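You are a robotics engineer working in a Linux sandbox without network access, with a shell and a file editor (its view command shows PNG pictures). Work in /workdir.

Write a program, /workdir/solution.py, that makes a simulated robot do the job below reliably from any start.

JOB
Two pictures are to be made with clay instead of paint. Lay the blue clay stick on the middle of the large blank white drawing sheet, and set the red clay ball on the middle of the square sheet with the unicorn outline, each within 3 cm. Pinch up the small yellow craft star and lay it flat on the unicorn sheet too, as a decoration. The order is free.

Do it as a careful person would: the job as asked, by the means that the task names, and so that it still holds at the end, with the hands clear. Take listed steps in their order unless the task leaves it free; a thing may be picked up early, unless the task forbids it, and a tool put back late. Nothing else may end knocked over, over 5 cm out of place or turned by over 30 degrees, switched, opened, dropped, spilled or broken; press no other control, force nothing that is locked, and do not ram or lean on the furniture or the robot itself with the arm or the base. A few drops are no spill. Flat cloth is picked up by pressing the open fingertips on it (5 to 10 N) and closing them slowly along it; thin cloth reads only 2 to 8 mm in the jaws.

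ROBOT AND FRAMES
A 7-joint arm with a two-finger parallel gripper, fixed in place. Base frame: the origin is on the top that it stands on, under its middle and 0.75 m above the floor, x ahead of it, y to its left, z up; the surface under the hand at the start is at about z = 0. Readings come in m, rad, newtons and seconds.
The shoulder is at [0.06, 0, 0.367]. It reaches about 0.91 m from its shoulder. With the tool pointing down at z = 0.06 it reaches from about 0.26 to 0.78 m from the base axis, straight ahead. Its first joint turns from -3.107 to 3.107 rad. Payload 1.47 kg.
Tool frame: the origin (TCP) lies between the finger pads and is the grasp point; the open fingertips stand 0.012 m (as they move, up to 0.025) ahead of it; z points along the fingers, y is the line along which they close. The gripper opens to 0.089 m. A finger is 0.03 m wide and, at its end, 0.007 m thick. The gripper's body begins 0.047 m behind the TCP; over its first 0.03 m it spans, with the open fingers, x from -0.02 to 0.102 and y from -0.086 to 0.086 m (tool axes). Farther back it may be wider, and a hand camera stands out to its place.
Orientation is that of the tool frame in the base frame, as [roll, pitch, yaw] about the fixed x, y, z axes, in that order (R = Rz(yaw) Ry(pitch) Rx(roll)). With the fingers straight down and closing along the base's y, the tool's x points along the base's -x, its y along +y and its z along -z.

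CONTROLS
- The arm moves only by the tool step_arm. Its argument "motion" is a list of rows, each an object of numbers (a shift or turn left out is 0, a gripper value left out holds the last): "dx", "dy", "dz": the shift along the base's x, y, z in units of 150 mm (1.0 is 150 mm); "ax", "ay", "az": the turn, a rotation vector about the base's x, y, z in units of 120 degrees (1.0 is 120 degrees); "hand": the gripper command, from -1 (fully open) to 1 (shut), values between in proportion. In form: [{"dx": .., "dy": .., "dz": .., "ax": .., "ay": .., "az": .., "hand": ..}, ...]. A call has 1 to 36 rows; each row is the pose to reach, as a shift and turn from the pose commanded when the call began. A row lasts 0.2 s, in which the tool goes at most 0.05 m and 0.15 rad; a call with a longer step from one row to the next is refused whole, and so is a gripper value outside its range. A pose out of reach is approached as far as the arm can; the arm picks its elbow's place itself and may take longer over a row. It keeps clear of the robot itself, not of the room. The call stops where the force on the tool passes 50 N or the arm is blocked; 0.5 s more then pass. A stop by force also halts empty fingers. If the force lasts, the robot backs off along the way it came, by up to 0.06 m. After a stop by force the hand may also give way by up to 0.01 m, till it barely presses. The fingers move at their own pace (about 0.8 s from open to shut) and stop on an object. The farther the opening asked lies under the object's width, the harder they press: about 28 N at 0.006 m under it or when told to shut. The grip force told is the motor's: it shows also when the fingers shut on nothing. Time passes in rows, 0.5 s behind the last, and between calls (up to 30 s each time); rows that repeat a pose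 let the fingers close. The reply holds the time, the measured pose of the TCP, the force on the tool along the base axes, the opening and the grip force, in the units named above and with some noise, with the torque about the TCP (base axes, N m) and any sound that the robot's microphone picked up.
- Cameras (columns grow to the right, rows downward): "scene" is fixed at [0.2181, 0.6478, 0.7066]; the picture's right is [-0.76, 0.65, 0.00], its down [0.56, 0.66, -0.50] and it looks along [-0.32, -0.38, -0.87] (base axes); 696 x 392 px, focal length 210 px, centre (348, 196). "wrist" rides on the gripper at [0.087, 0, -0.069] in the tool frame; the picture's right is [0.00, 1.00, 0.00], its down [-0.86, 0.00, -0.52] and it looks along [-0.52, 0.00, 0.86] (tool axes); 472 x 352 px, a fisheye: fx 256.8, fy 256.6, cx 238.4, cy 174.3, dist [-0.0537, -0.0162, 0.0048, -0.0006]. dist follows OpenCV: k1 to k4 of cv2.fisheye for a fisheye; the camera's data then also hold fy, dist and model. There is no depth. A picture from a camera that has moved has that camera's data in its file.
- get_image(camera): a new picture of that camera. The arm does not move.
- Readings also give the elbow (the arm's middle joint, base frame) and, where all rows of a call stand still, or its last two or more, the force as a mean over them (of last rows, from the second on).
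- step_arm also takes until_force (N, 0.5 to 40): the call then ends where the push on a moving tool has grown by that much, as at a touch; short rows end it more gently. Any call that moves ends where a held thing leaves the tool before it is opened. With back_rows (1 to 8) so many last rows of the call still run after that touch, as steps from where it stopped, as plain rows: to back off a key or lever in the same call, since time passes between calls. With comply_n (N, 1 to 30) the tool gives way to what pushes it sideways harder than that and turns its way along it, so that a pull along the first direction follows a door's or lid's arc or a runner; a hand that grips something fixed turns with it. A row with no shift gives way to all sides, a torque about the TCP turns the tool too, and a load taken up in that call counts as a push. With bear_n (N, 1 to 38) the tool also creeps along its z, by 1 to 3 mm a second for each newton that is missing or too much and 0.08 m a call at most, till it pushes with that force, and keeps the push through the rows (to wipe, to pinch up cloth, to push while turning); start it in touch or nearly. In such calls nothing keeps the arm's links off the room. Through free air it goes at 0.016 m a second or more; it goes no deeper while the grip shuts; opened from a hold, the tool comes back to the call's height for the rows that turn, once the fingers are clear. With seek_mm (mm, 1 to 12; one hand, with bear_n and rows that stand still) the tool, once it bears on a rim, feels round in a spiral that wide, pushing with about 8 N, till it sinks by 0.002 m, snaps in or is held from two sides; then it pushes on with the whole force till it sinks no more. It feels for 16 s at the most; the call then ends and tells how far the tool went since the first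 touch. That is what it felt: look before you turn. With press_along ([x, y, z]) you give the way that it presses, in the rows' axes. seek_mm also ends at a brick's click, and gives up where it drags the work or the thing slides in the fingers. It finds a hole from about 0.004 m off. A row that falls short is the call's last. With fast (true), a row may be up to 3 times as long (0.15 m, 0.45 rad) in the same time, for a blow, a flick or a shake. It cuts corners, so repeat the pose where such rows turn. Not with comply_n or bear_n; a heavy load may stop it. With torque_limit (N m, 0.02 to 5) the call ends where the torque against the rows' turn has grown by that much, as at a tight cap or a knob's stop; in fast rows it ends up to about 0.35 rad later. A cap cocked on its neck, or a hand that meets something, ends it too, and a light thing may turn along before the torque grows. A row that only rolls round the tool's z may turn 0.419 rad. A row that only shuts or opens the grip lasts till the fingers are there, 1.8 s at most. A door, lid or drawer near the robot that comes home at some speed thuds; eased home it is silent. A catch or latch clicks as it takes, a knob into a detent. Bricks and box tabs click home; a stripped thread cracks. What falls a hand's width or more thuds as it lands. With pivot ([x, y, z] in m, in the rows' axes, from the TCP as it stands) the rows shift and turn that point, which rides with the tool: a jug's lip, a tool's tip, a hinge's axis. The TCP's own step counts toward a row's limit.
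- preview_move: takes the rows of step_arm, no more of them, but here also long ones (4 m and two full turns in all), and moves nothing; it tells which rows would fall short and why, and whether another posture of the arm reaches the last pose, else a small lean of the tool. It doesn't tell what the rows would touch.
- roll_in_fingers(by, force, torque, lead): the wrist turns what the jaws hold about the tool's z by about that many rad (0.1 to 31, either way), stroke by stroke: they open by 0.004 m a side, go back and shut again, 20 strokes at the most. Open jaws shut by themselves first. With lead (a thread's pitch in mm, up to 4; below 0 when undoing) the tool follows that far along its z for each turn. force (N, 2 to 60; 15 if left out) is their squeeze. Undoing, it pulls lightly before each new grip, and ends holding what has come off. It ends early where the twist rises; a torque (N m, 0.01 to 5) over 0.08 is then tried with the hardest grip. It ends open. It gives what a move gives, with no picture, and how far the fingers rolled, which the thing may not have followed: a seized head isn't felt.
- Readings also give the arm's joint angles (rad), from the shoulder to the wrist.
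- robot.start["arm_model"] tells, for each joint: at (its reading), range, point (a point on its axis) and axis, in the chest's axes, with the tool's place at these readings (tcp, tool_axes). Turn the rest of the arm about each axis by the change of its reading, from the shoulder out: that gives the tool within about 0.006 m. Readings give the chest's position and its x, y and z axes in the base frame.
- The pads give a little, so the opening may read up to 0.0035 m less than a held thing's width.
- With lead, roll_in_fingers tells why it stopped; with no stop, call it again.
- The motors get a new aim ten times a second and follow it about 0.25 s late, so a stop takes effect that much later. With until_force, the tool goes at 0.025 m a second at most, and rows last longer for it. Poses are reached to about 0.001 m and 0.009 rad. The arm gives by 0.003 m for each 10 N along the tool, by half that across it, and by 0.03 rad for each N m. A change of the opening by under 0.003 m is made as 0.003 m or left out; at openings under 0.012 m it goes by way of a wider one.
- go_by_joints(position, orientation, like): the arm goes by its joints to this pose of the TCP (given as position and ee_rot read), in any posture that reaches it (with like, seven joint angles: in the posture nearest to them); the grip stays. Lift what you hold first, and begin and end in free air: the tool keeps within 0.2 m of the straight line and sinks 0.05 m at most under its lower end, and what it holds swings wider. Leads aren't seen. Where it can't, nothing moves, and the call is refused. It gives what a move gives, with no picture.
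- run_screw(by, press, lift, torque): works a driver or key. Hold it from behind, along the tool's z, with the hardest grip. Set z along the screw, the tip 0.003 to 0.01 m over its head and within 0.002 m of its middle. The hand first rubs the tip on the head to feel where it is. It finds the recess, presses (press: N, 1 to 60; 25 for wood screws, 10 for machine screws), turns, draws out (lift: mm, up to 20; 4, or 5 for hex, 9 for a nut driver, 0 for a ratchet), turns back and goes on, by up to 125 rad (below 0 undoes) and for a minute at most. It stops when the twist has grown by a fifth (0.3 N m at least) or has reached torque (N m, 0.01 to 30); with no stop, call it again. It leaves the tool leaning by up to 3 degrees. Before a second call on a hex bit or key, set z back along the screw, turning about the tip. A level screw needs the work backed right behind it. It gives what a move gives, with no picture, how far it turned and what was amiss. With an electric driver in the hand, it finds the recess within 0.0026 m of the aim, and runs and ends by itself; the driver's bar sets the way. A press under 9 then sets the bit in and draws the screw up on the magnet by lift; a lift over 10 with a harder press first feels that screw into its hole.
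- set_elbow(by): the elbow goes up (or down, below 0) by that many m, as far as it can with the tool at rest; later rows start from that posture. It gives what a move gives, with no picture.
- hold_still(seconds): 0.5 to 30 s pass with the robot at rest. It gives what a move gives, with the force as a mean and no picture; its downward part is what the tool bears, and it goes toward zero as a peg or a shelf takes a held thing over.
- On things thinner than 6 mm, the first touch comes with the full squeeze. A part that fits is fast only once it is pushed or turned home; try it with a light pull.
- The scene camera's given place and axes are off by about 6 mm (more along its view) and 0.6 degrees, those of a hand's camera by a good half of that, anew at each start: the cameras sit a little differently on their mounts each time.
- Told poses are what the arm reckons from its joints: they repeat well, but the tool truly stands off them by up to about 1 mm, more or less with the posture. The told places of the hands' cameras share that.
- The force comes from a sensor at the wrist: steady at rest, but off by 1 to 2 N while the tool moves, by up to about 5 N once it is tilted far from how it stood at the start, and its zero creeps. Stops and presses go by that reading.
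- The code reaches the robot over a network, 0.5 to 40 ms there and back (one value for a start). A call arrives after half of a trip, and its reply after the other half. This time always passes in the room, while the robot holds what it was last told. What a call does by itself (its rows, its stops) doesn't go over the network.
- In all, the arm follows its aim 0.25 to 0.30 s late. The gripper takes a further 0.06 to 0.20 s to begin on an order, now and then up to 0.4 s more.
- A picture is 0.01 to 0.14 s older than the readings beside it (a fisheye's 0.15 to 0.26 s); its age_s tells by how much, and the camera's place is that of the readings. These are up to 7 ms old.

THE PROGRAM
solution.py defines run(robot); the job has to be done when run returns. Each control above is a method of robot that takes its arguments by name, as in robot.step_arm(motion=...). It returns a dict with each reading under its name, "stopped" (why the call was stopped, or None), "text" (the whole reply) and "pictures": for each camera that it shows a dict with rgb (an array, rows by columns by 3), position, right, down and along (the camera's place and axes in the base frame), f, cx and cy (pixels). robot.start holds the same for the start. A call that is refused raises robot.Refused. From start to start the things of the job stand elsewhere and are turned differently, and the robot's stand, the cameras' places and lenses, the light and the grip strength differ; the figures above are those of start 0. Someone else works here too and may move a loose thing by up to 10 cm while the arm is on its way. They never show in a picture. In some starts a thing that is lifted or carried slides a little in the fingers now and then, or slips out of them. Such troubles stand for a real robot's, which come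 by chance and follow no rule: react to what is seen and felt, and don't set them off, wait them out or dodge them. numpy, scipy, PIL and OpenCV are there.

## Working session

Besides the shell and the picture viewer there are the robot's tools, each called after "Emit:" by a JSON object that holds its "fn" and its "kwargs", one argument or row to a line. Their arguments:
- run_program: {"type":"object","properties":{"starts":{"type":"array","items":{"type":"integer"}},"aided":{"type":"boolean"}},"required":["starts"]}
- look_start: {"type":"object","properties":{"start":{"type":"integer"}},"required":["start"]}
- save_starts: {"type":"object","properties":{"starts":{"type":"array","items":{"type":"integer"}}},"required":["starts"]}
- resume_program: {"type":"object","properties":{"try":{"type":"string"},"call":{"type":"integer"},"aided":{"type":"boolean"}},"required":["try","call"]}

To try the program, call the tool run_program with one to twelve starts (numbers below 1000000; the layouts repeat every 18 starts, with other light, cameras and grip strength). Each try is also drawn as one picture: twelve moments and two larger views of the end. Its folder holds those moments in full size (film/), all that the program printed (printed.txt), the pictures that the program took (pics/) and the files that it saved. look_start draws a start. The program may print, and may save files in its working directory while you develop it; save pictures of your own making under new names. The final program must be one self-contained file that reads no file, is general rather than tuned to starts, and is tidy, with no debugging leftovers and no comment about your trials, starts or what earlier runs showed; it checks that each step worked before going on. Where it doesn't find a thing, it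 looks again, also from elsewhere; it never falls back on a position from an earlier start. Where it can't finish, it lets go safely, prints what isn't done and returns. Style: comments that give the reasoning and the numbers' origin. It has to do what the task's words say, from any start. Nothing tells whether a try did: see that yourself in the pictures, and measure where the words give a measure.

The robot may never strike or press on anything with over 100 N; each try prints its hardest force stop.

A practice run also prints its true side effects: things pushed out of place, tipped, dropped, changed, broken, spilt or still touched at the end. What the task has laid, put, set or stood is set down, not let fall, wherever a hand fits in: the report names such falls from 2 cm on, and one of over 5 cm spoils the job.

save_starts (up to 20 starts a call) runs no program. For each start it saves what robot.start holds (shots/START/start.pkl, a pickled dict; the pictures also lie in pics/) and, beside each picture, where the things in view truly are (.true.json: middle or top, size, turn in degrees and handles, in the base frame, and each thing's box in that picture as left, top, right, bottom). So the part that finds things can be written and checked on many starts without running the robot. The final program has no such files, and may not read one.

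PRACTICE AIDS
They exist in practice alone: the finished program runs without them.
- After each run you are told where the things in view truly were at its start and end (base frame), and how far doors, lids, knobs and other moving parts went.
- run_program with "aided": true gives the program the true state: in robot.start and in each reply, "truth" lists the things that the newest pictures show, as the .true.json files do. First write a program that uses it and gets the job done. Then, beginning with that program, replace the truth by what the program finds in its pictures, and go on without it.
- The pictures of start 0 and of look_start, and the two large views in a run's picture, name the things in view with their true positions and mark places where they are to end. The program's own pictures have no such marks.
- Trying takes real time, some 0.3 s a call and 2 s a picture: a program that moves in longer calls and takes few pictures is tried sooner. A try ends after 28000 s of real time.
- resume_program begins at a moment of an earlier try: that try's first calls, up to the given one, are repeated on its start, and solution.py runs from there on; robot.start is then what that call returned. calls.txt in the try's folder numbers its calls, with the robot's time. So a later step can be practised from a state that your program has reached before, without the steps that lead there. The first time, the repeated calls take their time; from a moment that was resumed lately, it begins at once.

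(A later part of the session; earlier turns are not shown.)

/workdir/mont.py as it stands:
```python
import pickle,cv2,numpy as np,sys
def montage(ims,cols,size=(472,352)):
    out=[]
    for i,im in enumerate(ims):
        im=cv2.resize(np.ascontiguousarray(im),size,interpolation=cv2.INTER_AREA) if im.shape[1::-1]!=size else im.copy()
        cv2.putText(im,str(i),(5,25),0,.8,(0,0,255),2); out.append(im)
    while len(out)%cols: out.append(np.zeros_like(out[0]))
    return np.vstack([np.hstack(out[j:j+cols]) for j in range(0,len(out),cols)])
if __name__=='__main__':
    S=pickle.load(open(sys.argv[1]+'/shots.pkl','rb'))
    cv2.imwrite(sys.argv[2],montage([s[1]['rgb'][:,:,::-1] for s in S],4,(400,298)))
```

Emit:
{"fn": "run_program", "kwargs": {
  "starts": [1017,1018,1019,1020,1021,1022,1023,1024,1025]
}}

```text
start 1017: the program ran to its end; ended at 182 s after 125 calls; force stops 0; side effects: none; picture: runs/030_start1017/film.png
truly, at the start (base frame, m): clay stick middle [0.247, 0.431, 0.005]; drawing sheet middle [0.064, 0.545, 0.0], its own corners [[0.111, 0.369, 0.0], [0.245, 0.531, 0.0], [0.016, 0.72, 0.0], [-0.118, 0.558, 0.0]], 100% lying open; clay ball middle [0.473, 0.206, 0.008]; unicorn outline sheet middle [0.332, 0.276, 0.0], its own corners [[0.184, 0.268, 0.001], [0.34, 0.128, 0.0], [0.481, 0.284, 0.0], [0.324, 0.424, 0.0]], 100% lying open; craft star middle [0.364, 0.083, 0.003], turned -127.0 degrees; pencil tin lid middle [0.468, -0.183, 0.017], turned to -0.0 degrees (shut 0.0, open 115.0); pencil tin middle [0.47, -0.18, 0.008], turned -45.0 degrees; eraser middle [0.622, -0.056, 0.006], turned -45.0 degrees; small rolling pin middle [0.369, -0.253, 0.015], turned -42.0 degrees; clay ball middle [0.255, -0.239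, 0.012]; rubber stamp middle [0.629, -0.304, 0.039], turned -35.0 degrees; clay ball middle [0.231, -0.26, 0.013]; rainbow outline sheet middle [0.76, -0.173, 0.0], its own corners [[0.612, -0.168, 0.0], [0.755, -0.321, 0.0], [0.909, -0.178, 0.0], [0.765, -0.025, 0.0]], 100% lying open
truly, at the end (base frame, m): clay stick middle [0.062, 0.548, 0.005]; drawing sheet middle [0.065, 0.545, 0.0], its own corners [[0.112, 0.369, 0.0], [0.246, 0.531, 0.0], [0.017, 0.72, 0.0], [-0.117, 0.558, 0.0]], 100% lying open; clay ball middle [0.331, 0.274, 0.008]; unicorn outline sheet middle [0.332, 0.276, 0.0], its own corners [[0.184, 0.268, 0.001], [0.34, 0.128, 0.0], [0.481, 0.284, 0.0], [0.325, 0.425, 0.0]], 100% lying open; craft star middle [0.331, 0.226, 0.003], turned -106.0 degrees; pale paper sheet middle [0.105, 0.198, 0.0], its own corners [[0.07, 0.019, 0.001], [0.262, 0.105, 0.001], [0.141, 0.376, 0.0], [-0.051, 0.291, 0.0]], 100% lying open; paper sheet middle [0.111, 0.167, 0.0], its own corners [[0.079, -0.012, 0.0], [0.269, 0.076, 0.0], [0.143, 0.346, 0.0], [-0.047, 0.257, 0.0]], 100% lying open; paper sheet middle [0.041, 0.111, 0.001], its own corners [[-0.088, -0.018, 0.0], [0.119, -0.054, 0.0], [0.169, 0.239, 0.001], [-0.037, 0.275, 0.001]], 100% lying open; paper sheet middle [0.009, 0.18, 0.001], its own corners [[0.023, -0.001, 0.0], [0.185, 0.133, 0.001], [-0.006, 0.36, 0.008], [-0.167, 0.228, 0.001]], 100% lying open
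truly, parts that move: pencil tin lid turns from 0 (shut) to 115 (open) degrees: -0 at the start, -0 to -0 on the way, -0 at the end
No hold on the yellow craft star; trying again.
Done: the blue clay stick is on the drawing sheet.
Done: the yellow craft star is on the unicorn sheet.
Done: the red clay ball is on the unicorn sheet.

start 1018: the program ran to its end; ended at 188 s after 126 calls; force stops 0; side effects: none; picture: runs/030_start1018/film.png
truly, at the start (base frame, m): clay stick middle [0.283, 0.467, 0.005]; drawing sheet middle [0.099, 0.58, 0.0], its own corners [[0.147, 0.405, 0.0], [0.281, 0.567, 0.0], [0.051, 0.756, 0.0], [-0.082, 0.594, 0.0]], 100% lying open; clay ball middle [0.509, 0.241, 0.008]; unicorn outline sheet middle [0.368, 0.311, 0.0], its own corners [[0.219, 0.303, 0.001], [0.375, 0.163, 0.0], [0.516, 0.319, 0.0], [0.36, 0.46, 0.0]], 100% lying open; craft star middle [0.44, 0.196, 0.003], turned 179.0 degrees; pale paper sheet middle [0.141, 0.233, 0.0], its own corners [[0.105, 0.055, 0.001], [0.297, 0.14, 0.001], [0.176, 0.411, 0.0], [-0.016, 0.326, 0.0]], 100% lying open; paper sheet middle [0.146, 0.202, 0.0], its own corners [[0.114, 0.023, 0.0], [0.304, 0.112, 0.0], [0.179, 0.381, 0.0], [-0.012, 0.292, 0.0]], 100% lying open; paper sheet middle [0.076, 0.146, 0.001], its own corners [[-0.052, 0.017, 0.0], [0.155, -0.018, 0.0], [0.205, 0.274, 0.001], [-0.002, 0.31, 0.001]], 100% lying open; paper sheet middle [0.044, 0.216, 0.001], its own corners [[0.058, 0.034, 0.0], [0.22, 0.168, 0.001], [0.03, 0.395, 0.008], [-0.131, 0.263, 0.001]], 100% lying open
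truly, at the end (base frame, m): clay stick middle [0.099, 0.582, 0.005]; drawing sheet middle [0.099, 0.579, 0.0], its own corners [[0.147, 0.404, 0.0], [0.28, 0.566, 0.0], [0.051, 0.755, 0.0], [-0.082, 0.593, 0.0]], 100% lying open; clay ball middle [0.367, 0.31, 0.008]; unicorn outline sheet middle [0.369, 0.312, 0.0], its own corners [[0.221, 0.304, 0.001], [0.377, 0.164, 0.0], [0.517, 0.321, 0.0], [0.361, 0.461, 0.0]], 100% lying open; craft star middle [0.405, 0.283, 0.003], turned -169.0 degrees; pale paper sheet middle [0.141, 0.233, 0.0], its own corners [[0.105, 0.055, 0.001], [0.297, 0.14, 0.001], [0.176, 0.411, 0.0], [-0.016, 0.326, 0.0]], 100% lying open; paper sheet middle [0.146, 0.202, 0.0], its own corners [[0.114, 0.023, 0.0], [0.304, 0.112, 0.0], [0.179, 0.381, 0.0], [-0.012, 0.292, 0.0]], 100% lying open; paper sheet middle [0.076, 0.146, 0.001], its own corners [[-0.052, 0.017, 0.0], [0.155, -0.018, 0.0], [0.205, 0.274, 0.001], [-0.002, 0.31, 0.001]], 100% lying open; paper sheet middle [0.044, 0.216, 0.001], its own corners [[0.058, 0.034, 0.0], [0.22, 0.168, 0.001], [0.03, 0.395, 0.008], [-0.131, 0.263, 0.001]], 100% lying open
truly, parts that move: pencil tin lid turns from 0 (shut) to 115 (open) degrees: -0 at the start, -0 to -0 on the way, -0 at the end
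The yellow craft star slipped out; looking for it.
Done: the blue clay stick is on the drawing sheet.
Done: the yellow craft star is on the unicorn sheet.
Done: the red clay ball is on the unicorn sheet.

start 1019: the program ran to its end; ended at 178 s after 106 calls; force stops 0; side effects: none; picture: runs/030_start1019/film.png
truly, at the start (base frame, m): clay stick middle [0.176, 0.502, 0.005]; drawing sheet middle [-0.007, 0.616, 0.0], its own corners [[0.041, 0.44, 0.0], [0.174, 0.602, 0.0], [-0.055, 0.791, 0.0], [-0.188, 0.629, 0.0]], 100% lying open; clay ball middle [0.402, 0.276, 0.008]; unicorn outline sheet middle [0.261, 0.347, 0.0], its own corners [[0.113, 0.339, 0.001], [0.269, 0.198, 0.0], [0.41, 0.354, 0.0], [0.254, 0.495, 0.0]], 100% lying open; craft star middle [0.524, 0.149, 0.003], turned -30.0 degrees; pale paper sheet middle [0.035, 0.268, 0.0], its own corners [[-0.001, 0.09, 0.001], [0.191, 0.175, 0.001], [0.07, 0.447, 0.0], [-0.122, 0.361, 0.0]], 100% lying open; paper sheet middle [0.04, 0.237, 0.0], its own corners [[0.008, 0.058, 0.0], [0.198, 0.147, 0.0], [0.073, 0.416, 0.0], [-0.118, 0.328, 0.0]], 100% lying open; paper sheet middle [-0.03, 0.181, 0.001], its own corners [[-0.158, 0.053, 0.0], [0.049, 0.017, 0.0], [0.099, 0.31, 0.001], [-0.108, 0.345, 0.001]], 100% lying open; paper sheet middle [-0.062, 0.251, 0.001], its own corners [[-0.048, 0.07, 0.0], [0.114, 0.204, 0.001], [-0.076, 0.43, 0.008], [-0.237, 0.298, 0.001]], 100% lying open
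truly, at the end (base frame, m): clay stick middle [-0.007, 0.618, 0.005]; drawing sheet middle [-0.007, 0.616, 0.0], its own corners [[0.041, 0.441, 0.0], [0.174, 0.603, 0.0], [-0.055, 0.792, 0.0], [-0.188, 0.63, 0.0]], 100% lying open; clay ball middle [0.261, 0.348, 0.009]; unicorn outline sheet middle [0.262, 0.347, 0.0], its own corners [[0.113, 0.34, 0.001], [0.269, 0.199, 0.0], [0.41, 0.355, 0.0], [0.254, 0.496, 0.0]], 100% lying open; craft star middle [0.298, 0.312, 0.003], turned 0.0 degrees; pale paper sheet middle [0.035, 0.268, 0.0], its own corners [[-0.001, 0.09, 0.001], [0.191, 0.175, 0.001], [0.07, 0.447, 0.0], [-0.122, 0.361, 0.0]], 100% lying open; paper sheet middle [0.04, 0.237, 0.0], its own corners [[0.008, 0.058, 0.0], [0.198, 0.147, 0.0], [0.073, 0.416, 0.0], [-0.118, 0.328, 0.0]], 100% lying open; paper sheet middle [-0.03, 0.181, 0.001], its own corners [[-0.158, 0.053, 0.0], [0.049, 0.017, 0.0], [0.099, 0.31, 0.001], [-0.108, 0.345, 0.001]], 100% lying open; paper sheet middle [-0.062, 0.251, 0.001], its own corners [[-0.048, 0.07, 0.0], [0.114, 0.204, 0.001], [-0.076, 0.43, 0.008], [-0.237, 0.298, 0.001]], 100% lying open
truly, parts that move: pencil tin lid turns from 0 (shut) to 115 (open) degrees: -0 at the start, -0 to -0 on the way, -0 at the end
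Done: the blue clay stick is on the drawing sheet.
Done: the yellow craft star is on the unicorn sheet.
Done: the red clay ball is on the unicorn sheet.

start 1020: the program ran to its end; ended at 176 s after 106 calls; force stops 0; side effects: none; picture: runs/030_start1020/film.png
truly, at the start (base frame, m): clay stick middle [0.176, 0.502, 0.005]; drawing sheet middle [-0.007, 0.616, 0.0], its own corners [[0.041, 0.44, 0.0], [0.174, 0.602, 0.0], [-0.055, 0.791, 0.0], [-0.188, 0.629, 0.0]], 100% lying open; clay ball middle [0.402, 0.276, 0.008]; unicorn outline sheet middle [0.261, 0.347, 0.0], its own corners [[0.113, 0.339, 0.001], [0.269, 0.198, 0.0], [0.41, 0.354, 0.0], [0.254, 0.495, 0.0]], 100% lying open; pale paper sheet middle [0.035, 0.268, 0.0], its own corners [[-0.001, 0.09, 0.001], [0.191, 0.175, 0.001], [0.07, 0.447, 0.0], [-0.122, 0.361, 0.0]], 100% lying open; paper sheet middle [0.04, 0.237, 0.0], its own corners [[0.008, 0.058, 0.0], [0.198, 0.147, 0.0], [0.073, 0.416, 0.0], [-0.118, 0.328, 0.0]], 100% lying open; paper sheet middle [-0.062, 0.251, 0.001], its own corners [[-0.048, 0.07, 0.0], [0.114, 0.204, 0.001], [-0.076, 0.43, 0.008], [-0.237, 0.298, 0.001]], 100% lying open; paper sheet middle [-0.03, 0.181, 0.001], its own corners [[-0.158, 0.053, 0.0], [0.049, 0.017, 0.0], [0.099, 0.31, 0.001], [-0.108, 0.345, 0.001]], 100% lying open; paper sheet middle [-0.123, 0.223, 0.0], its own corners [[-0.117, 0.041, 0.0], [0.05, 0.168, 0.001], [-0.129, 0.404, 0.0], [-0.297, 0.278, 0.0]], 100% lying open; artificial succulent middle [-0.241, 0.415, 0.087], turned -45.0 degrees; pencil middle [-0.202, 0.559, 0.003], turned 130.0 degrees
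truly, at the end (base frame, m): clay stick middle [-0.006, 0.617, 0.005]; drawing sheet middle [-0.007, 0.615, 0.0], its own corners [[0.041, 0.44, 0.0], [0.174, 0.602, 0.0], [-0.055, 0.791, 0.0], [-0.188, 0.629, 0.0]], 100% lying open; clay ball middle [0.265, 0.345, 0.008]; unicorn outline sheet middle [0.261, 0.345, 0.0], its own corners [[0.113, 0.337, 0.001], [0.269, 0.197, 0.0], [0.41, 0.353, 0.0], [0.253, 0.494, 0.0]], 100% lying open; craft star middle [0.312, 0.35, 0.003], turned 177.0 degrees; pale paper sheet middle [0.035, 0.268, 0.0], its own corners [[-0.001, 0.09, 0.001], [0.191, 0.175, 0.001], [0.07, 0.447, 0.0], [-0.122, 0.361, 0.0]], 100% lying open; paper sheet middle [0.04, 0.237, 0.0], its own corners [[0.008, 0.058, 0.0], [0.198, 0.147, 0.0], [0.073, 0.416, 0.0], [-0.118, 0.328, 0.0]], 100% lying open; paper sheet middle [-0.03, 0.181, 0.001], its own corners [[-0.158, 0.053, 0.0], [0.049, 0.017, 0.0], [0.099, 0.31, 0.001], [-0.108, 0.345, 0.001]], 100% lying open; paper sheet middle [-0.062, 0.251, 0.001], its own corners [[-0.048, 0.07, 0.0], [0.114, 0.204, 0.001], [-0.076, 0.43, 0.008], [-0.237, 0.298, 0.001]], 100% lying open
truly, parts that move: pencil tin lid turns from 0 (shut) to 115 (open) degrees: -0 at the start, -0 to -0 on the way, -0 at the end
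Done: the blue clay stick is on the drawing sheet.
Done: the yellow craft star is on the unicorn sheet.
Done: the red clay ball is on the unicorn sheet.

start 1021: the program ran to its end; ended at 168 s after 108 calls; force stops 0; side effects: none; picture: runs/030_start1021/film.png
truly, at the start (base frame, m): clay stick middle [0.283, 0.467, 0.005]; drawing sheet middle [0.099, 0.58, 0.0], its own corners [[0.147, 0.405, 0.0], [0.281, 0.567, 0.0], [0.051, 0.756, 0.0], [-0.082, 0.594, 0.0]], 100% lying open; clay ball middle [0.509, 0.241, 0.008]; unicorn outline sheet middle [0.368, 0.311, 0.0], its own corners [[0.219, 0.303, 0.001], [0.375, 0.163, 0.0], [0.516, 0.319, 0.0], [0.36, 0.46, 0.0]], 100% lying open; craft star middle [0.493, 0.193, 0.003], turned 81.0 degrees; eraser middle [0.658, -0.021, 0.006], turned -45.0 degrees; paper sheet middle [0.146, 0.202, 0.0], its own corners [[0.114, 0.023, 0.0], [0.304, 0.112, 0.0], [0.179, 0.381, 0.0], [-0.012, 0.292, 0.0]], 100% lying open; pale paper sheet middle [0.141, 0.233, 0.0], its own corners [[0.105, 0.055, 0.001], [0.297, 0.14, 0.001], [0.176, 0.411, 0.0], [-0.016, 0.326, 0.0]], 100% lying open
truly, at the end (base frame, m): clay stick middle [0.1, 0.581, 0.005]; drawing sheet middle [0.099, 0.581, 0.0], its own corners [[0.147, 0.405, 0.0], [0.28, 0.567, 0.0], [0.051, 0.756, 0.0], [-0.083, 0.595, 0.0]], 100% lying open; clay ball middle [0.368, 0.308, 0.008]; unicorn outline sheet middle [0.368, 0.312, 0.0], its own corners [[0.22, 0.304, 0.001], [0.376, 0.164, 0.0], [0.517, 0.32, 0.0], [0.361, 0.46, 0.0]], 100% lying open; craft star middle [0.404, 0.278, 0.003], turned 94.0 degrees; pale paper sheet middle [0.141, 0.233, 0.0], its own corners [[0.105, 0.055, 0.001], [0.297, 0.14, 0.001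], [0.176, 0.411, 0.0], [-0.016, 0.326, 0.0]], 100% lying open; paper sheet middle [0.146, 0.202, 0.0], its own corners [[0.114, 0.023, 0.0], [0.304, 0.112, 0.0], [0.179, 0.381, 0.0], [-0.012, 0.292, 0.0]], 100% lying open; paper sheet middle [0.076, 0.146, 0.001], its own corners [[-0.052, 0.017, 0.0], [0.155, -0.018, 0.0], [0.205, 0.274, 0.001], [-0.002, 0.31, 0.001]], 100% lying open; paper sheet middle [0.044, 0.216, 0.001], its own corners [[0.058, 0.034, 0.0], [0.22, 0.168, 0.001], [0.03, 0.395, 0.008], [-0.131, 0.263, 0.001]], 100% lying open
truly, parts that move: pencil tin lid turns from 0 (shut) to 115 (open) degrees: -0 at the start, -0 to -0 on the way, -0 at the end
Done: the blue clay stick is on the drawing sheet.
Done: the yellow craft star is on the unicorn sheet.
Done: the red clay ball is on the unicorn sheet.

start 1022: the program ran to its end; ended at 187 s after 123 calls; force stops 0; side effects: none; picture: runs/030_start1022/film.png
truly, at the start (base frame, m): clay stick middle [0.283, 0.467, 0.005]; drawing sheet middle [0.099, 0.58, 0.0], its own corners [[0.147, 0.405, 0.0], [0.281, 0.567, 0.0], [0.051, 0.756, 0.0], [-0.082, 0.594, 0.0]], 100% lying open; clay ball middle [0.509, 0.241, 0.008]; unicorn outline sheet middle [0.368, 0.311, 0.0], its own corners [[0.219, 0.303, 0.001], [0.375, 0.163, 0.0], [0.516, 0.319, 0.0], [0.36, 0.46, 0.0]], 100% lying open; craft star middle [0.561, 0.245, 0.003], turned -10.0 degrees; pale paper sheet middle [0.141, 0.233, 0.0], its own corners [[0.105, 0.055, 0.001], [0.297, 0.14, 0.001], [0.176, 0.411, 0.0], [-0.016, 0.326, 0.0]], 100% lying open; paper sheet middle [0.146, 0.202, 0.0], its own corners [[0.114, 0.023, 0.0], [0.304, 0.112, 0.0], [0.179, 0.381, 0.0], [-0.012, 0.292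, 0.0]], 100% lying open; paper sheet middle [0.044, 0.216, 0.001], its own corners [[0.058, 0.034, 0.0], [0.22, 0.168, 0.001], [0.03, 0.395, 0.008], [-0.131, 0.263, 0.001]], 100% lying open; artificial succulent middle [-0.135, 0.38, 0.087], turned -45.0 degrees; pencil middle [-0.096, 0.523, 0.003], turned 130.0 degrees; paper sheet middle [-0.017, 0.187, 0.0], its own corners [[-0.011, 0.006, 0.0], [0.156, 0.132, 0.001], [-0.023, 0.369, 0.0], [-0.191, 0.242, 0.0]], 100% lying open; paper sheet middle [0.076, 0.146, 0.001], its own corners [[-0.052, 0.017, 0.0], [0.155, -0.018, 0.0], [0.205, 0.274, 0.001], [-0.002, 0.31, 0.001]], 100% lying open
truly, at the end (base frame, m): clay stick middle [0.098, 0.582, 0.005]; drawing sheet middle [0.099, 0.581, 0.0], its own corners [[0.147, 0.405, 0.0], [0.281, 0.567, 0.0], [0.052, 0.756, 0.0], [-0.082, 0.594, 0.0]], 100% lying open; clay ball middle [0.366, 0.309, 0.008]; unicorn outline sheet middle [0.368, 0.311, 0.0], its own corners [[0.22, 0.304, 0.001], [0.376, 0.163, 0.0], [0.516, 0.319, 0.0], [0.36, 0.46, 0.0]], 100% lying open; craft star middle [0.416, 0.311, 0.003], turned 3.0 degrees; pale paper sheet middle [0.141, 0.233, 0.0], its own corners [[0.105, 0.055, 0.001], [0.297, 0.14, 0.001], [0.176, 0.411, 0.0], [-0.016, 0.326, 0.0]], 100% lying open; paper sheet middle [0.146, 0.202, 0.0], its own corners [[0.114, 0.023, 0.0], [0.304, 0.112, 0.0], [0.179, 0.381, 0.0], [-0.012, 0.292, 0.0]], 100% lying open; paper sheet middle [0.076, 0.146, 0.001], its own corners [[-0.052, 0.017, 0.0], [0.155, -0.018, 0.0], [0.205, 0.274, 0.001], [-0.002, 0.31, 0.001]], 100% lying open; paper sheet middle [0.044, 0.216, 0.001], its own corners [[0.058, 0.034, 0.0], [0.22, 0.168, 0.001], [0.03, 0.395, 0.008], [-0.131, 0.263, 0.001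]], 100% lying open
truly, parts that move: pencil tin lid turns from 0 (shut) to 115 (open) degrees: -0 at the start, -0 to -0 on the way, -0 at the end
The yellow craft star slipped out; looking for it.
Done: the blue clay stick is on the drawing sheet.
Done: the yellow craft star is on the unicorn sheet.
Done: the red clay ball is on the unicorn sheet.

start 1023: the program ran to its end; ended at 207 s after 136 calls; force stops 0; side effects: none; picture: runs/030_start1023/film.png
truly, at the start (base frame, m): clay stick middle [0.176, 0.502, 0.005]; drawing sheet middle [-0.007, 0.616, 0.0], its own corners [[0.041, 0.44, 0.0], [0.174, 0.602, 0.0], [-0.055, 0.791, 0.0], [-0.188, 0.629, 0.0]], 100% lying open; clay ball middle [0.402, 0.276, 0.008]; unicorn outline sheet middle [0.261, 0.347, 0.0], its own corners [[0.113, 0.339, 0.001], [0.269, 0.198, 0.0], [0.41, 0.354, 0.0], [0.254, 0.495, 0.0]], 100% lying open; craft star middle [0.462, 0.266, 0.003], turned -97.0 degrees; pale paper sheet middle [0.035, 0.268, 0.0], its own corners [[-0.001, 0.09, 0.001], [0.191, 0.175, 0.001], [0.07, 0.447, 0.0], [-0.122, 0.361, 0.0]], 100% lying open; paper sheet middle [0.04, 0.237, 0.0], its own corners [[0.008, 0.058, 0.0], [0.198, 0.147, 0.0], [0.073, 0.416, 0.0], [-0.118, 0.328, 0.0]], 100% lying open; paper sheet middle [-0.062, 0.251, 0.001], its own corners [[-0.048, 0.07, 0.0], [0.114, 0.204, 0.001], [-0.076, 0.43, 0.008], [-0.237, 0.298, 0.001]], 100% lying open; paper sheet middle [-0.03, 0.181, 0.001], its own corners [[-0.158, 0.053, 0.0], [0.049, 0.017, 0.0], [0.099, 0.31, 0.001], [-0.108, 0.345, 0.001]], 100% lying open; paper sheet middle [-0.123, 0.223, 0.0], its own corners [[-0.117, 0.041, 0.0], [0.05, 0.168, 0.001], [-0.129, 0.404, 0.0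], [-0.297, 0.278, 0.0]], 100% lying open
truly, at the end (base frame, m): clay stick middle [-0.009, 0.617, 0.005]; drawing sheet middle [-0.007, 0.616, 0.0], its own corners [[0.04, 0.44, 0.0], [0.174, 0.602, 0.0], [-0.055, 0.791, 0.0], [-0.189, 0.629, 0.0]], 100% lying open; clay ball middle [0.262, 0.342, 0.008]; unicorn outline sheet middle [0.262, 0.348, 0.0], its own corners [[0.114, 0.34, 0.001], [0.27, 0.199, 0.0], [0.41, 0.356, 0.0], [0.254, 0.496, 0.0]], 100% lying open; craft star middle [0.295, 0.311, 0.003], turned -81.0 degrees; pale paper sheet middle [0.035, 0.268, 0.0], its own corners [[-0.001, 0.09, 0.001], [0.191, 0.175, 0.001], [0.07, 0.447, 0.0], [-0.122, 0.361, 0.0]], 100% lying open; paper sheet middle [0.04, 0.237, 0.0], its own corners [[0.008, 0.058, 0.0], [0.198, 0.147, 0.0], [0.073, 0.416, 0.0], [-0.118, 0.328, 0.0]], 100% lying open; paper sheet middle [-0.03, 0.181, 0.001], its own corners [[-0.158, 0.053, 0.0], [0.049, 0.017, 0.0], [0.099, 0.31, 0.001], [-0.108, 0.345, 0.001]], 100% lying open; paper sheet middle [-0.062, 0.251, 0.001], its own corners [[-0.048, 0.07, 0.0], [0.114, 0.204, 0.001], [-0.076, 0.43, 0.008], [-0.237, 0.298, 0.001]], 100% lying open
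truly, parts that move: pencil tin lid turns from 0 (shut) to 115 (open) degrees: -0 at the start, -0 to -0 on the way, -0 at the end
The yellow craft star slipped out; looking for it.
The yellow craft star is not where the hand went; looking again.
Done: the blue clay stick is on the drawing sheet.
Done: the yellow craft star is on the unicorn sheet.
Done: the red clay ball is on the unicorn sheet.

start 1024: the program ran to its end; ended at 174 s after 110 calls; force stops 0; side effects: none; picture: runs/030_start1024/film.png
truly, at the start (base frame, m): clay stick middle [0.283, 0.467, 0.005]; drawing sheet middle [0.099, 0.58, 0.0], its own corners [[0.147, 0.405, 0.0], [0.281, 0.567, 0.0], [0.051, 0.756, 0.0], [-0.082, 0.594, 0.0]], 100% lying open; clay ball middle [0.509, 0.241, 0.008]; unicorn outline sheet middle [0.368, 0.311, 0.0], its own corners [[0.219, 0.303, 0.001], [0.375, 0.163, 0.0], [0.516, 0.319, 0.0], [0.36, 0.46, 0.0]], 100% lying open; craft star middle [0.417, 0.046, 0.003], turned 27.0 degrees; pencil tin lid middle [0.503, -0.148, 0.017], turned to -0.0 degrees (shut 0.0, open 115.0); pencil tin middle [0.506, -0.145, 0.008], turned -45.0 degrees; small rolling pin middle [0.404, -0.218, 0.015], turned -42.0 degrees; clay ball middle [0.291, -0.203, 0.012]; eraser middle [0.658, -0.021, 0.006], turned -45.0 degrees; clay ball middle [0.267, -0.225, 0.013]; modelling board middle [0.318, -0.297, 0.003], turned -43.0 degrees; clay ball middle [0.247, -0.252, 0.013]; sharpener switch middle [0.465, -0.422, 0.102], slid to 0.0 (shut 0.0, open 0.012); rubber stamp middle [0.665, -0.268, 0.039], turned -35.0 degrees; craft star middle [0.576, -0.339, 0.007], turned 29.0 degrees
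truly, at the end (base frame, m): clay stick middle [0.102, 0.582, 0.005]; drawing sheet middle [0.099, 0.581, 0.0], its own corners [[0.147, 0.406, 0.0], [0.281, 0.567, 0.0], [0.052, 0.757, 0.0], [-0.082, 0.595, 0.0]], 100% lying open; clay ball middle [0.366, 0.309, 0.008]; unicorn outline sheet middle [0.368, 0.312, 0.0], its own corners [[0.22, 0.305, 0.001], [0.376, 0.164, 0.0], [0.516, 0.32, 0.0], [0.361, 0.46, 0.0]], 100% lying open; craft star middle [0.369, 0.259, 0.003], turned 56.0 degrees; pale paper sheet middle [0.141, 0.233, 0.0], its own corners [[0.105, 0.055, 0.001], [0.297, 0.14, 0.001], [0.176, 0.411, 0.0], [-0.016, 0.326, 0.0]], 100% lying open; paper sheet middle [0.146, 0.202, 0.0], its own corners [[0.114, 0.023, 0.0], [0.304, 0.112, 0.0], [0.179, 0.381, 0.0], [-0.012, 0.292, 0.0]], 100% lying open; paper sheet middle [0.076, 0.146, 0.001], its own corners [[-0.052, 0.017, 0.0], [0.155, -0.018, 0.0], [0.205, 0.274, 0.001], [-0.002, 0.31, 0.001]], 100% lying open; paper sheet middle [0.044, 0.216, 0.001], its own corners [[0.058, 0.034, 0.0], [0.22, 0.168, 0.001], [0.03, 0.395, 0.008], [-0.131, 0.263, 0.001]], 100% lying open
truly, parts that move: pencil tin lid turns from 0 (shut) to 115 (open) degrees: -0 at the start, -0 to -0 on the way, -0 at the end; sharpener switch slides from 0 (shut) to 12 (open) mm: 0 at the start, 0 to 0 on the way, 0 at the end
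Done: the blue clay stick is on the drawing sheet.
Done: the yellow craft star is on the unicorn sheet.
Done: the red clay ball is on the unicorn sheet.

start 1025: the program ran to its end; ended at 172 s after 106 calls; force stops 0; side effects: none; picture: runs/030_start1025/film.png
truly, at the start (base frame, m): clay stick middle [0.283, 0.467, 0.005]; drawing sheet middle [0.099, 0.58, 0.0], its own corners [[0.147, 0.405, 0.0], [0.281, 0.567, 0.0], [0.052, 0.756, 0.0], [-0.082, 0.594, 0.0]], 100% lying open; clay ball middle [0.509, 0.241, 0.008]; unicorn outline sheet middle [0.368, 0.311, 0.0], its own corners [[0.219, 0.303, 0.001], [0.375, 0.163, 0.0], [0.516, 0.319, 0.0], [0.36, 0.459, 0.0]], 100% lying open; craft star middle [0.545, 0.021, 0.003], turned -118.0 degrees; paper sheet middle [0.146, 0.202, 0.0], its own corners [[0.114, 0.023, 0.0], [0.304, 0.112, 0.0], [0.179, 0.381, 0.0], [-0.012, 0.292, 0.0]], 100% lying open; pale paper sheet middle [0.141, 0.233, 0.0], its own corners [[0.105, 0.055, 0.001], [0.297, 0.14, 0.001], [0.176, 0.411, 0.0], [-0.016, 0.326, 0.0]], 100% lying open; paper sheet middle [0.076, 0.146, 0.001], its own corners [[-0.052, 0.017, 0.0], [0.155, -0.018, 0.0], [0.205, 0.274, 0.001], [-0.002, 0.31, 0.001]], 100% lying open; paper sheet middle [0.044, 0.216, 0.001], its own corners [[0.058, 0.034, 0.0], [0.22, 0.168, 0.001], [0.03, 0.395, 0.008], [-0.131, 0.263, 0.001]], 100% lying open
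truly, at the end (base frame, m): clay stick middle [0.098, 0.582, 0.005]; drawing sheet middle [0.099, 0.58, 0.0], its own corners [[0.147, 0.404, 0.0], [0.281, 0.566, 0.0], [0.052, 0.755, 0.0], [-0.082, 0.593, 0.0]], 100% lying open; clay ball middle [0.369, 0.309, 0.008]; unicorn outline sheet middle [0.368, 0.312, 0.0], its own corners [[0.22, 0.304, 0.001], [0.375, 0.163, 0.0], [0.516, 0.319, 0.0], [0.36, 0.46, 0.0]], 100% lying open; craft star middle [0.404, 0.275, 0.003], turned -86.0 degrees; pale paper sheet middle [0.141, 0.233, 0.0], its own corners [[0.105, 0.055, 0.001], [0.297, 0.14, 0.001], [0.176, 0.411, 0.0], [-0.016, 0.326, 0.0]], 100% lying open; paper sheet middle [0.146, 0.202, 0.0], its own corners [[0.114, 0.023, 0.0], [0.304, 0.112, 0.0], [0.179, 0.381, 0.0], [-0.012, 0.292, 0.0]], 100% lying open; paper sheet middle [0.076, 0.146, 0.001], its own corners [[-0.052, 0.017, 0.0], [0.155, -0.018, 0.0], [0.205, 0.274, 0.001], [-0.002, 0.31, 0.001]], 100% lying open; paper sheet middle [0.044, 0.216, 0.001], its own corners [[0.058, 0.034, 0.0], [0.22, 0.168, 0.001], [0.03, 0.395, 0.008], [-0.131, 0.263, 0.001]], 100% lying open
truly, parts that move: pencil tin lid turns from 0 (shut) to 115 (open) degrees: -0 at the start, -0 to -0 on the way, -0 at the end
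Done: the blue clay stick is on the drawing sheet.
Done: the yellow craft star is on the unicorn sheet.
Done: the red clay ball is on the unicorn sheet.
```

View /workdir/runs/029_start1013/film.png

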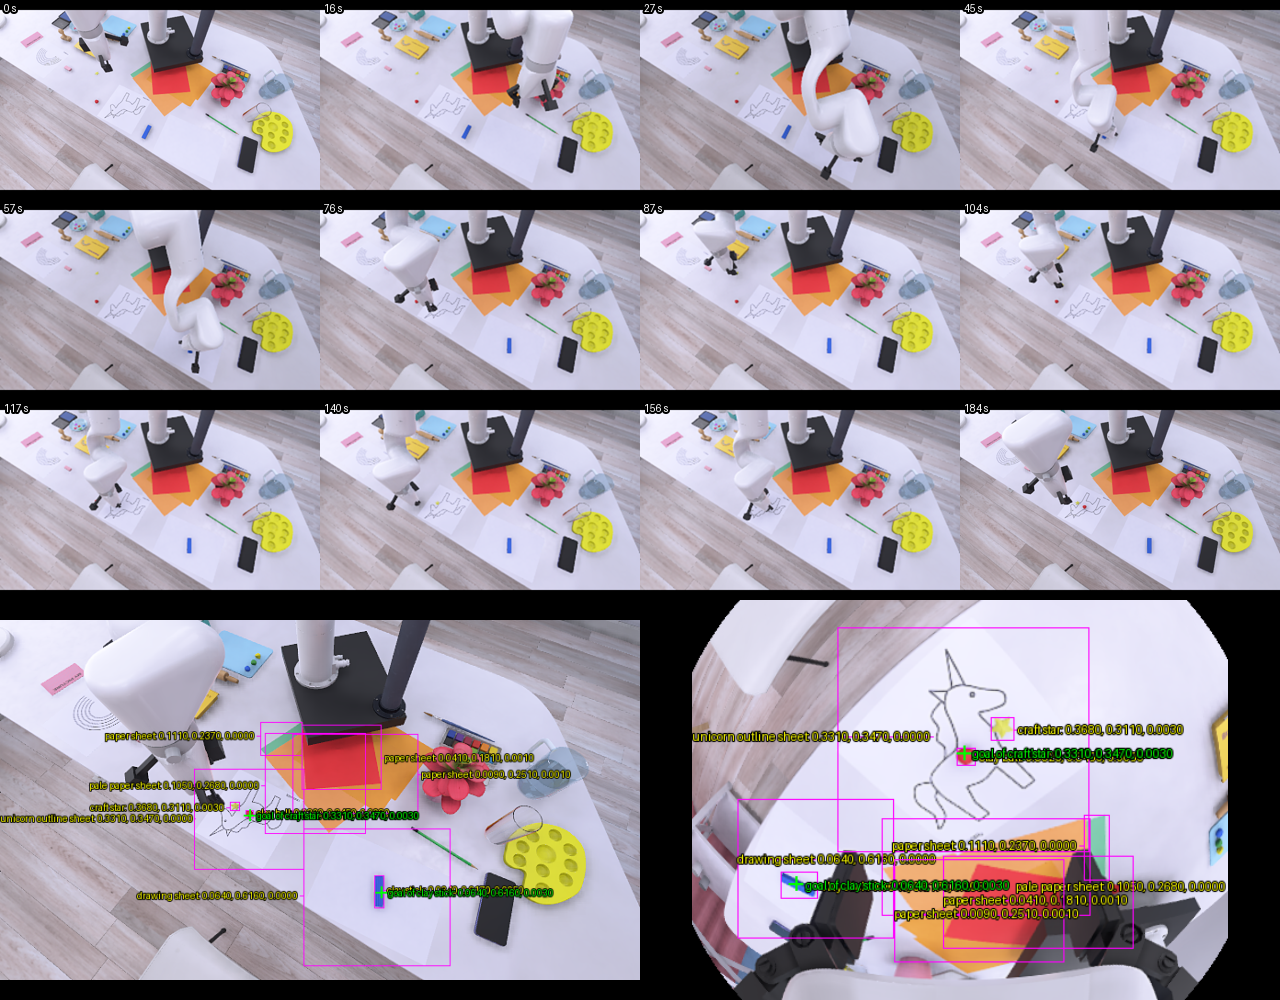

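Emit:
{"fn": "resume_program", "kwargs": {
  "try": "010_start5",
  "call": 65
}}

```text
start 5: the program ran to its end; ended at 331 s after 147 calls; force stops 0; side effects: none; picture: runs/031_start5/film.png
truly, at the start (base frame, m): clay stick middle [0.247, 0.502, 0.005]; drawing sheet middle [0.064, 0.616, 0.0], its own corners [[0.111, 0.44, 0.0], [0.245, 0.602, 0.0], [0.016, 0.791, 0.0], [-0.118, 0.629, 0.0]], 100% lying open; clay ball middle [0.473, 0.276, 0.008]; unicorn outline sheet middle [0.332, 0.347, 0.0], its own corners [[0.184, 0.339, 0.001], [0.34, 0.198, 0.0], [0.48, 0.354, 0.0], [0.324, 0.495, 0.0]], 100% lying open; craft star middle [0.46, 0.09, 0.003], turned 104.0 degrees; pencil tin lid middle [0.468, -0.112, 0.017], turned to -0.0 degrees (shut 0.0, open 115.0); pencil tin middle [0.47, -0.109, 0.008], turned -45.0 degrees; small rolling pin middle [0.369, -0.183, 0.015], turned -42.0 degrees; eraser middle [0.622, 0.014, 0.006], turned -45.0 degrees; rubber stamp middle [0.629, -0.233, 0.039], turned -35.0 degrees; clay ball middle [0.255, -0.168, 0.012]; sharpener switch middle [0.43, -0.386, 0.102], slid to 0.0 (shut 0.0, open 0.012); clay ball middle [0.231, -0.189, 0.013]; craft star middle [0.541, -0.304, 0.007], turned 29.0 degrees; modelling board middle [0.283, -0.262, 0.003], turned -43.0 degrees; craft star middle [0.516, -0.328, 0.007], turned 66.0 degrees
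truly, at the end (base frame, m): clay stick middle [0.061, 0.618, 0.005]; drawing sheet middle [0.064, 0.616, 0.0], its own corners [[0.111, 0.44, 0.0], [0.245, 0.602, 0.0], [0.017, 0.792, 0.0], [-0.117, 0.63, 0.0]], 100% lying open; clay ball middle [0.33, 0.347, 0.008]; unicorn outline sheet middle [0.333, 0.348, 0.0], its own corners [[0.184, 0.339, 0.001], [0.341, 0.199, 0.0], [0.481, 0.356, 0.0], [0.324, 0.496, 0.0]], 100% lying open; craft star middle [0.367, 0.315, 0.003], turned -26.0 degrees; pale paper sheet middle [0.105, 0.268, 0.0], its own corners [[0.07, 0.09, 0.001], [0.262, 0.175, 0.001], [0.141, 0.447, 0.0], [-0.051, 0.361, 0.0]], 100% lying open; paper sheet middle [0.111, 0.237, 0.0], its own corners [[0.078, 0.058, 0.0], [0.269, 0.147, 0.0], [0.143, 0.416, 0.0], [-0.047, 0.328, 0.0]], 100% lying open; paper sheet middle [0.041, 0.181, 0.001], its own corners [[-0.088, 0.053, 0.0], [0.119, 0.017, 0.0], [0.169, 0.31, 0.001], [-0.038, 0.345, 0.001]], 100% lying open; paper sheet middle [0.009, 0.251, 0.001], its own corners [[0.023, 0.07, 0.0], [0.185, 0.204, 0.001], [-0.006, 0.431, 0.008], [-0.167, 0.298, 0.001]], 100% lying open
truly, parts that move: pencil tin lid turns from 0 (shut) to 115 (open) degrees: -0 at the start, -0 to -0 on the way, -0 at the end; sharpener switch slides from 0 (shut) to 12 (open) mm: 0 at the start, 0 to 0 on the way, 0 at the end
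The yellow craft star lies face down; turning it over.
The yellow craft star lies face down; turning it over.
Done: the blue clay stick is on the drawing sheet.
Done: the yellow craft star is on the unicorn sheet.
Done: the red clay ball is on the unicorn sheet.
```

```bash
cd /workdir && for s in 029_start1013 030_start1017 030_start1018 030_start1022 030_start1023; do echo == $s; cat runs/$s/printed.txt | grep -v Done; awk '{printf "%s:%s%s ", $1, $2, ($4=="get_image"?"i":($4=="hold_still"?"h":""))}' runs/$s/calls.txt | cut -c380-1150; echo; done
```

```text
== 029_start1013
The yellow craft star slipped out; looking for it.
:81.3 49:81.3i 50:83.2 51:83.2i 52:84.2 53:84.2i 54:85.8 55:85.8i 56:86.7 57:89.1 58:89.1i 59:90.2 60:92.7 61:95.8 62:95.8i 63:95.8i 64:97.0 65:98.9 66:98.9i 67:100.9 68:100.9i 69:101.8 70:101.8i 71:103.2 72:103.2i 73:104.1 74:106.5 75:106.5i 76:107.9 77:110.4 78:114.3 79:117.0 80:117.9 81:119.0 82:120.8 83:122.5 84:122.5i 85:124.5 86:124.5i 87:126.2 88:128.1 89:128.1i 90:130.1 91:130.1i 92:131.2 93:131.2i 94:132.2 95:134.5 96:134.5i 97:135.5 98:136.6 99:138.1 100:139.5 101:140.9 102:142.4 103:143.6 104:145.1h 105:147.4 106:151.6 107:154.2 108:155.2 109:156.5 110:158.2 111:159.9 112:159.9i 113:164.3 114:165.6 115:165.6i 116:169.8 117:169.8i 118:172.4 119:176.3 120:177.7 121:177.7i 122:181.9 123:181.9i 124:184.0 

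== 030_start1017
No hold on the yellow craft star; trying again.
8.7 49:81.0 50:81.0i 51:83.0 52:83.0i 53:83.9 54:84.0i 55:85.1 56:85.1i 57:86.1 58:88.5 59:88.5i 60:90.7 61:91.3 62:92.2 63:93.9 64:95.8 65:95.8i 66:97.8 67:97.8i 68:98.8 69:98.8i 70:99.9 71:99.9i 72:100.9 73:103.3 74:103.3i 75:104.6 76:107.2 77:111.1 78:113.8 79:114.7 80:115.6 81:117.3 82:119.0 83:119.1i 84:121.0 85:121.0i 86:122.8 87:124.9 88:124.9i 89:126.6 90:126.6i 91:127.8 92:127.8i 93:128.8 94:131.1 95:131.1i 96:132.1 97:133.2 98:134.3 99:135.7 100:136.8 101:138.0 102:139.5h 103:140.9 104:142.1 105:143.6h 106:145.9 107:150.0 108:152.7 109:153.6 110:154.7 111:156.5 112:158.2 113:158.2i 114:162.5 115:163.8 116:163.9i 117:168.0 118:168.0i 119:170.9 120:174.8 121:176.2 122:176.2i 123:180.3 124:180.3i 125:182.4 

== 030_start1018
The yellow craft star slipped out; looking for it.
:79.2i 49:81.4 50:83.1 51:83.1i 52:85.1 53:85.1i 54:86.1 55:86.1i 56:89.4 57:89.4i 58:90.4 59:92.8 60:92.8i 61:94.0 62:94.9 63:94.9i 64:97.1 65:97.1i 66:98.3 67:101.4 68:101.4i 69:103.2 70:103.2i 71:104.2 72:104.2i 73:107.5 74:107.5i 75:108.5 76:110.9 77:110.9i 78:112.1 79:114.7 80:117.4 81:120.1 82:121.0 83:122.0 84:123.7 85:126.8 86:126.8i 87:128.6 88:128.6i 89:130.4 90:132.3 91:132.4i 92:134.3 93:134.3i 94:135.5 95:135.5i 96:136.5 97:138.9 98:138.9i 99:139.8 100:141.2 101:142.7 102:143.8 103:144.9 104:146.6 105:147.8 106:149.3h 107:151.6 108:155.8 109:158.4 110:159.4 111:160.3 112:162.1 113:164.0 114:164.0i 115:168.4 116:169.7 117:169.7i 118:173.9 119:173.9i 120:176.5 121:180.5 122:181.8 123:181.8i 124:186.0 125:186.0i 126:188.1 

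== 030_start1022
The yellow craft star slipped out; looking for it.
84.7i 49:86.5 50:86.5i 51:87.5 52:87.5i 53:88.7 54:88.7i 55:89.7 56:92.1 57:92.1i 58:93.3 59:94.2 60:94.2i 61:96.6 62:96.6i 63:97.8 64:99.8 65:99.8i 66:101.8 67:101.8i 68:102.8 69:102.8i 70:104.0 71:104.0i 72:105.0 73:107.5 74:107.5i 75:109.1 76:111.6 77:116.0 78:118.7 79:119.7 80:120.7 81:122.4 82:124.4 83:124.4i 84:126.4 85:126.4i 86:128.2 87:130.2 88:130.2i 89:132.0 90:132.0i 91:133.2 92:133.2i 93:134.2 94:136.7 95:136.7i 96:137.7 97:139.0 98:140.6 99:141.9 100:143.4 101:144.9h 102:146.5 103:148.0h 104:150.3 105:154.5 106:157.2 107:158.2 108:159.3 109:161.1 110:162.9 111:162.9i 112:167.3 113:168.6 114:168.7i 115:172.9 116:172.9i 117:175.7 118:179.6 119:181.0 120:181.0i 121:185.2 122:185.3i 123:187.4 

== 030_start1023
The yellow craft star slipped out; looking for it.
The yellow craft star is not where the hand went; looking again.
87.3i 49:89.4 50:92.2 51:92.2i 52:94.2 53:94.2i 54:95.2 55:95.3i 56:96.9 57:96.9i 58:97.9 59:100.4 60:100.4i 61:101.7 62:102.4 63:102.5i 64:104.9 65:104.9i 66:106.1 67:108.1 68:108.1i 69:110.1 70:110.2i 71:111.2 72:111.2i 73:112.8 74:112.8i 75:114.2 76:116.2 77:116.3i 78:118.3 79:118.3i 80:119.3 81:119.3i 82:120.9 83:121.0i 84:122.0 85:124.4 86:124.5i 87:126.5 88:129.1 89:134.3 90:137.1 91:138.0 92:139.2 93:141.0 94:142.9 95:143.0i 96:145.0 97:145.0i 98:146.8 99:148.8 100:148.8i 101:150.6 102:150.7i 103:151.9 104:151.9i 105:152.9 106:155.3 107:155.4i 108:156.4 109:157.8 110:159.1 111:160.5 112:162.0h 113:163.2 114:164.7h 115:166.2 116:167.8h 117:170.2 118:174.3 119:177.0 120:178.0 121:179.2 122:180.9 123:182.9 124:182.9i 125:187.3 126:188.7 127:188.8i 128:193.0
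```

```bash
cd /workdir && cmp solution.py runs/030_start1025/solution.py && cmp solution.py runs/029_start1008/solution.py && echo "same as tested" && grep -c DEBUG solution.py; cat m.py; cat dev.py | head -40; python3 - <<'E'
import glob, json, re
for d, call in (("029_start1013",62),("030_start1018",63),("030_start1022",60),("030_start1023",63)):
    lines=[l.split() for l in open(f"runs/{d}/calls.txt") if l.strip()]
    n=sum(1 for l in lines if l[-1]=="get_image" and int(l[0])<=call)
    js=sorted(glob.glob(f"runs/{d}/pics/*wrist.json"))
    print(d, "picture no", n, "of", len(js))
    for j in js[n-1:n+4]:
        print("  ", j.split("/")[-1], [round(x,3) for x in json.load(open(j))["position"]])
E
```

```text
same as tested
0
import sys,cv2,glob
from mont import montage
d=sys.argv[1]; ids=sys.argv[2:]
ims=[cv2.imread(f'{d}/pics/{int(i):03d}_wrist.png') for i in ids]
cv2.imwrite('viz/m.png',montage(ims,3))
import json,cv2,numpy as np,glob,os
import main as S
def pic(d,i):
    c=json.load(open(f'{d}/pics/{int(i):03d}_wrist.json'))
    c['rgb']=cv2.imread(f'{d}/pics/{int(i):03d}_wrist.png')[:,:,::-1].copy()
    return c
def allpics(d):
    return sorted(int(os.path.basename(f).split('_')[0]) for f in glob.glob(f'{d}/pics/*_wrist.png'))
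029_start1013 picture no 19 of 37
   073_wrist.json [0.551, 0.085, 0.093]
   078_wrist.json [0.515, 0.231, 0.12]
   079_wrist.json [0.515, 0.231, 0.12]
   083_wrist.json [0.534, 0.266, 0.288]
   085_wrist.json [0.521, 0.217, 0.158]
030_start1018 picture no 19 of 37
   074_wrist.json [0.514, 0.141, 0.093]
   077_wrist.json [0.513, 0.141, 0.098]
   080_wrist.json [0.513, 0.141, 0.12]
   083_wrist.json [0.55, 0.24, 0.288]
   086_wrist.json [0.521, 0.232, 0.159]
030_start1022 picture no 19 of 37
   071_wrist.json [0.643, 0.285, 0.093]
   074_wrist.json [0.643, 0.285, 0.097]
   076_wrist.json [0.643, 0.284, 0.12]
   080_wrist.json [0.672, 0.293, 0.289]
   082_wrist.json [0.644, 0.281, 0.159]
030_start1023 picture no 19 of 41
   075_wrist.json [0.527, 0.333, 0.093]
   078_wrist.json [0.526, 0.332, 0.096]
   080_wrist.json [0.527, 0.332, 0.12]
   084_wrist.json [0.569, 0.326, 0.289]
   086_wrist.json [0.541, 0.311, 0.158]
```

View /workdir/runs/030_start1023/film.png

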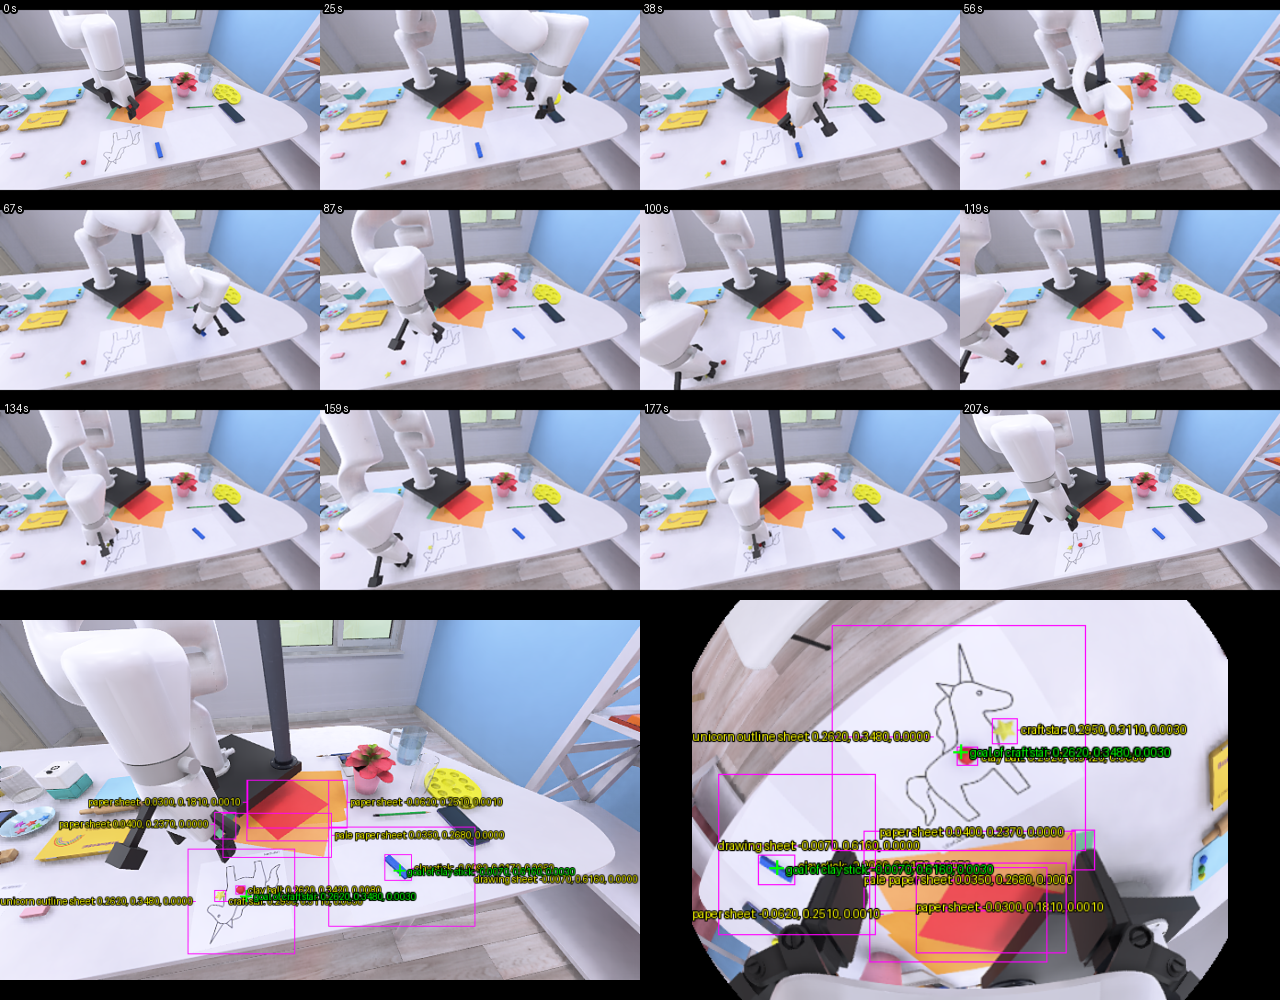

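```bash
cd /workdir && ls runs/030_start1023/pics | grep wrist.png | tr '\n' ' '; python3 - <<'E'
import cv2, glob, json
from mont import montage
ims=[]
def add(d,i):
    im=cv2.imread(f"runs/{d}/pics/{i:03d}_wrist.png")
    cv2.putText(im,f"{d[-4:]} #{i}",(150,30),cv2.FONT_HERSHEY_SIMPLEX,0.8,(0,0,255),2)
    ims.append(im)
for i in (73,78,85): add("029_start1013",i)
ids=sorted(int(f.split("/")[-1][:3]) for f in glob.glob("runs/030_start1023/pics/*_wrist.png"))
k=ids.index(75)
for i in [ids[k+j] for j in (0,2,4,6,7,8)]:
    add("030_start1023",i); print(i,[round(x,3) for x in json.load(open(f"runs/030_start1023/pics/{i:03d}_wrist.json"))["position"]])
cv2.imwrite("viz/slips_final.png",montage(ims,3))
E
```

```text
000_wrist.png 004_wrist.png 006_wrist.png 009_wrist.png 011_wrist.png 016_wrist.png 019_wrist.png 023_wrist.png 025_wrist.png 027_wrist.png 031_wrist.png 054_wrist.png 058_wrist.png 061_wrist.png 064_wrist.png 067_wrist.png 069_wrist.png 071_wrist.png 075_wrist.png 078_wrist.png 080_wrist.png 084_wrist.png 086_wrist.png 088_wrist.png 091_wrist.png 094_wrist.png 096_wrist.png 099_wrist.png 101_wrist.png 104_wrist.png 116_wrist.png 118_wrist.png 121_wrist.png 124_wrist.png 126_wrist.png 129_wrist.png 149_wrist.png 153_wrist.png 155_wrist.png 160_wrist.png 162_wrist.png 75 [0.527, 0.333, 0.093]
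80 [0.527, 0.332, 0.12]
86 [0.541, 0.311, 0.158]
91 [0.525, 0.332, 0.12]
94 [0.567, 0.327, 0.288]
96 [0.547, 0.244, 0.158]
```

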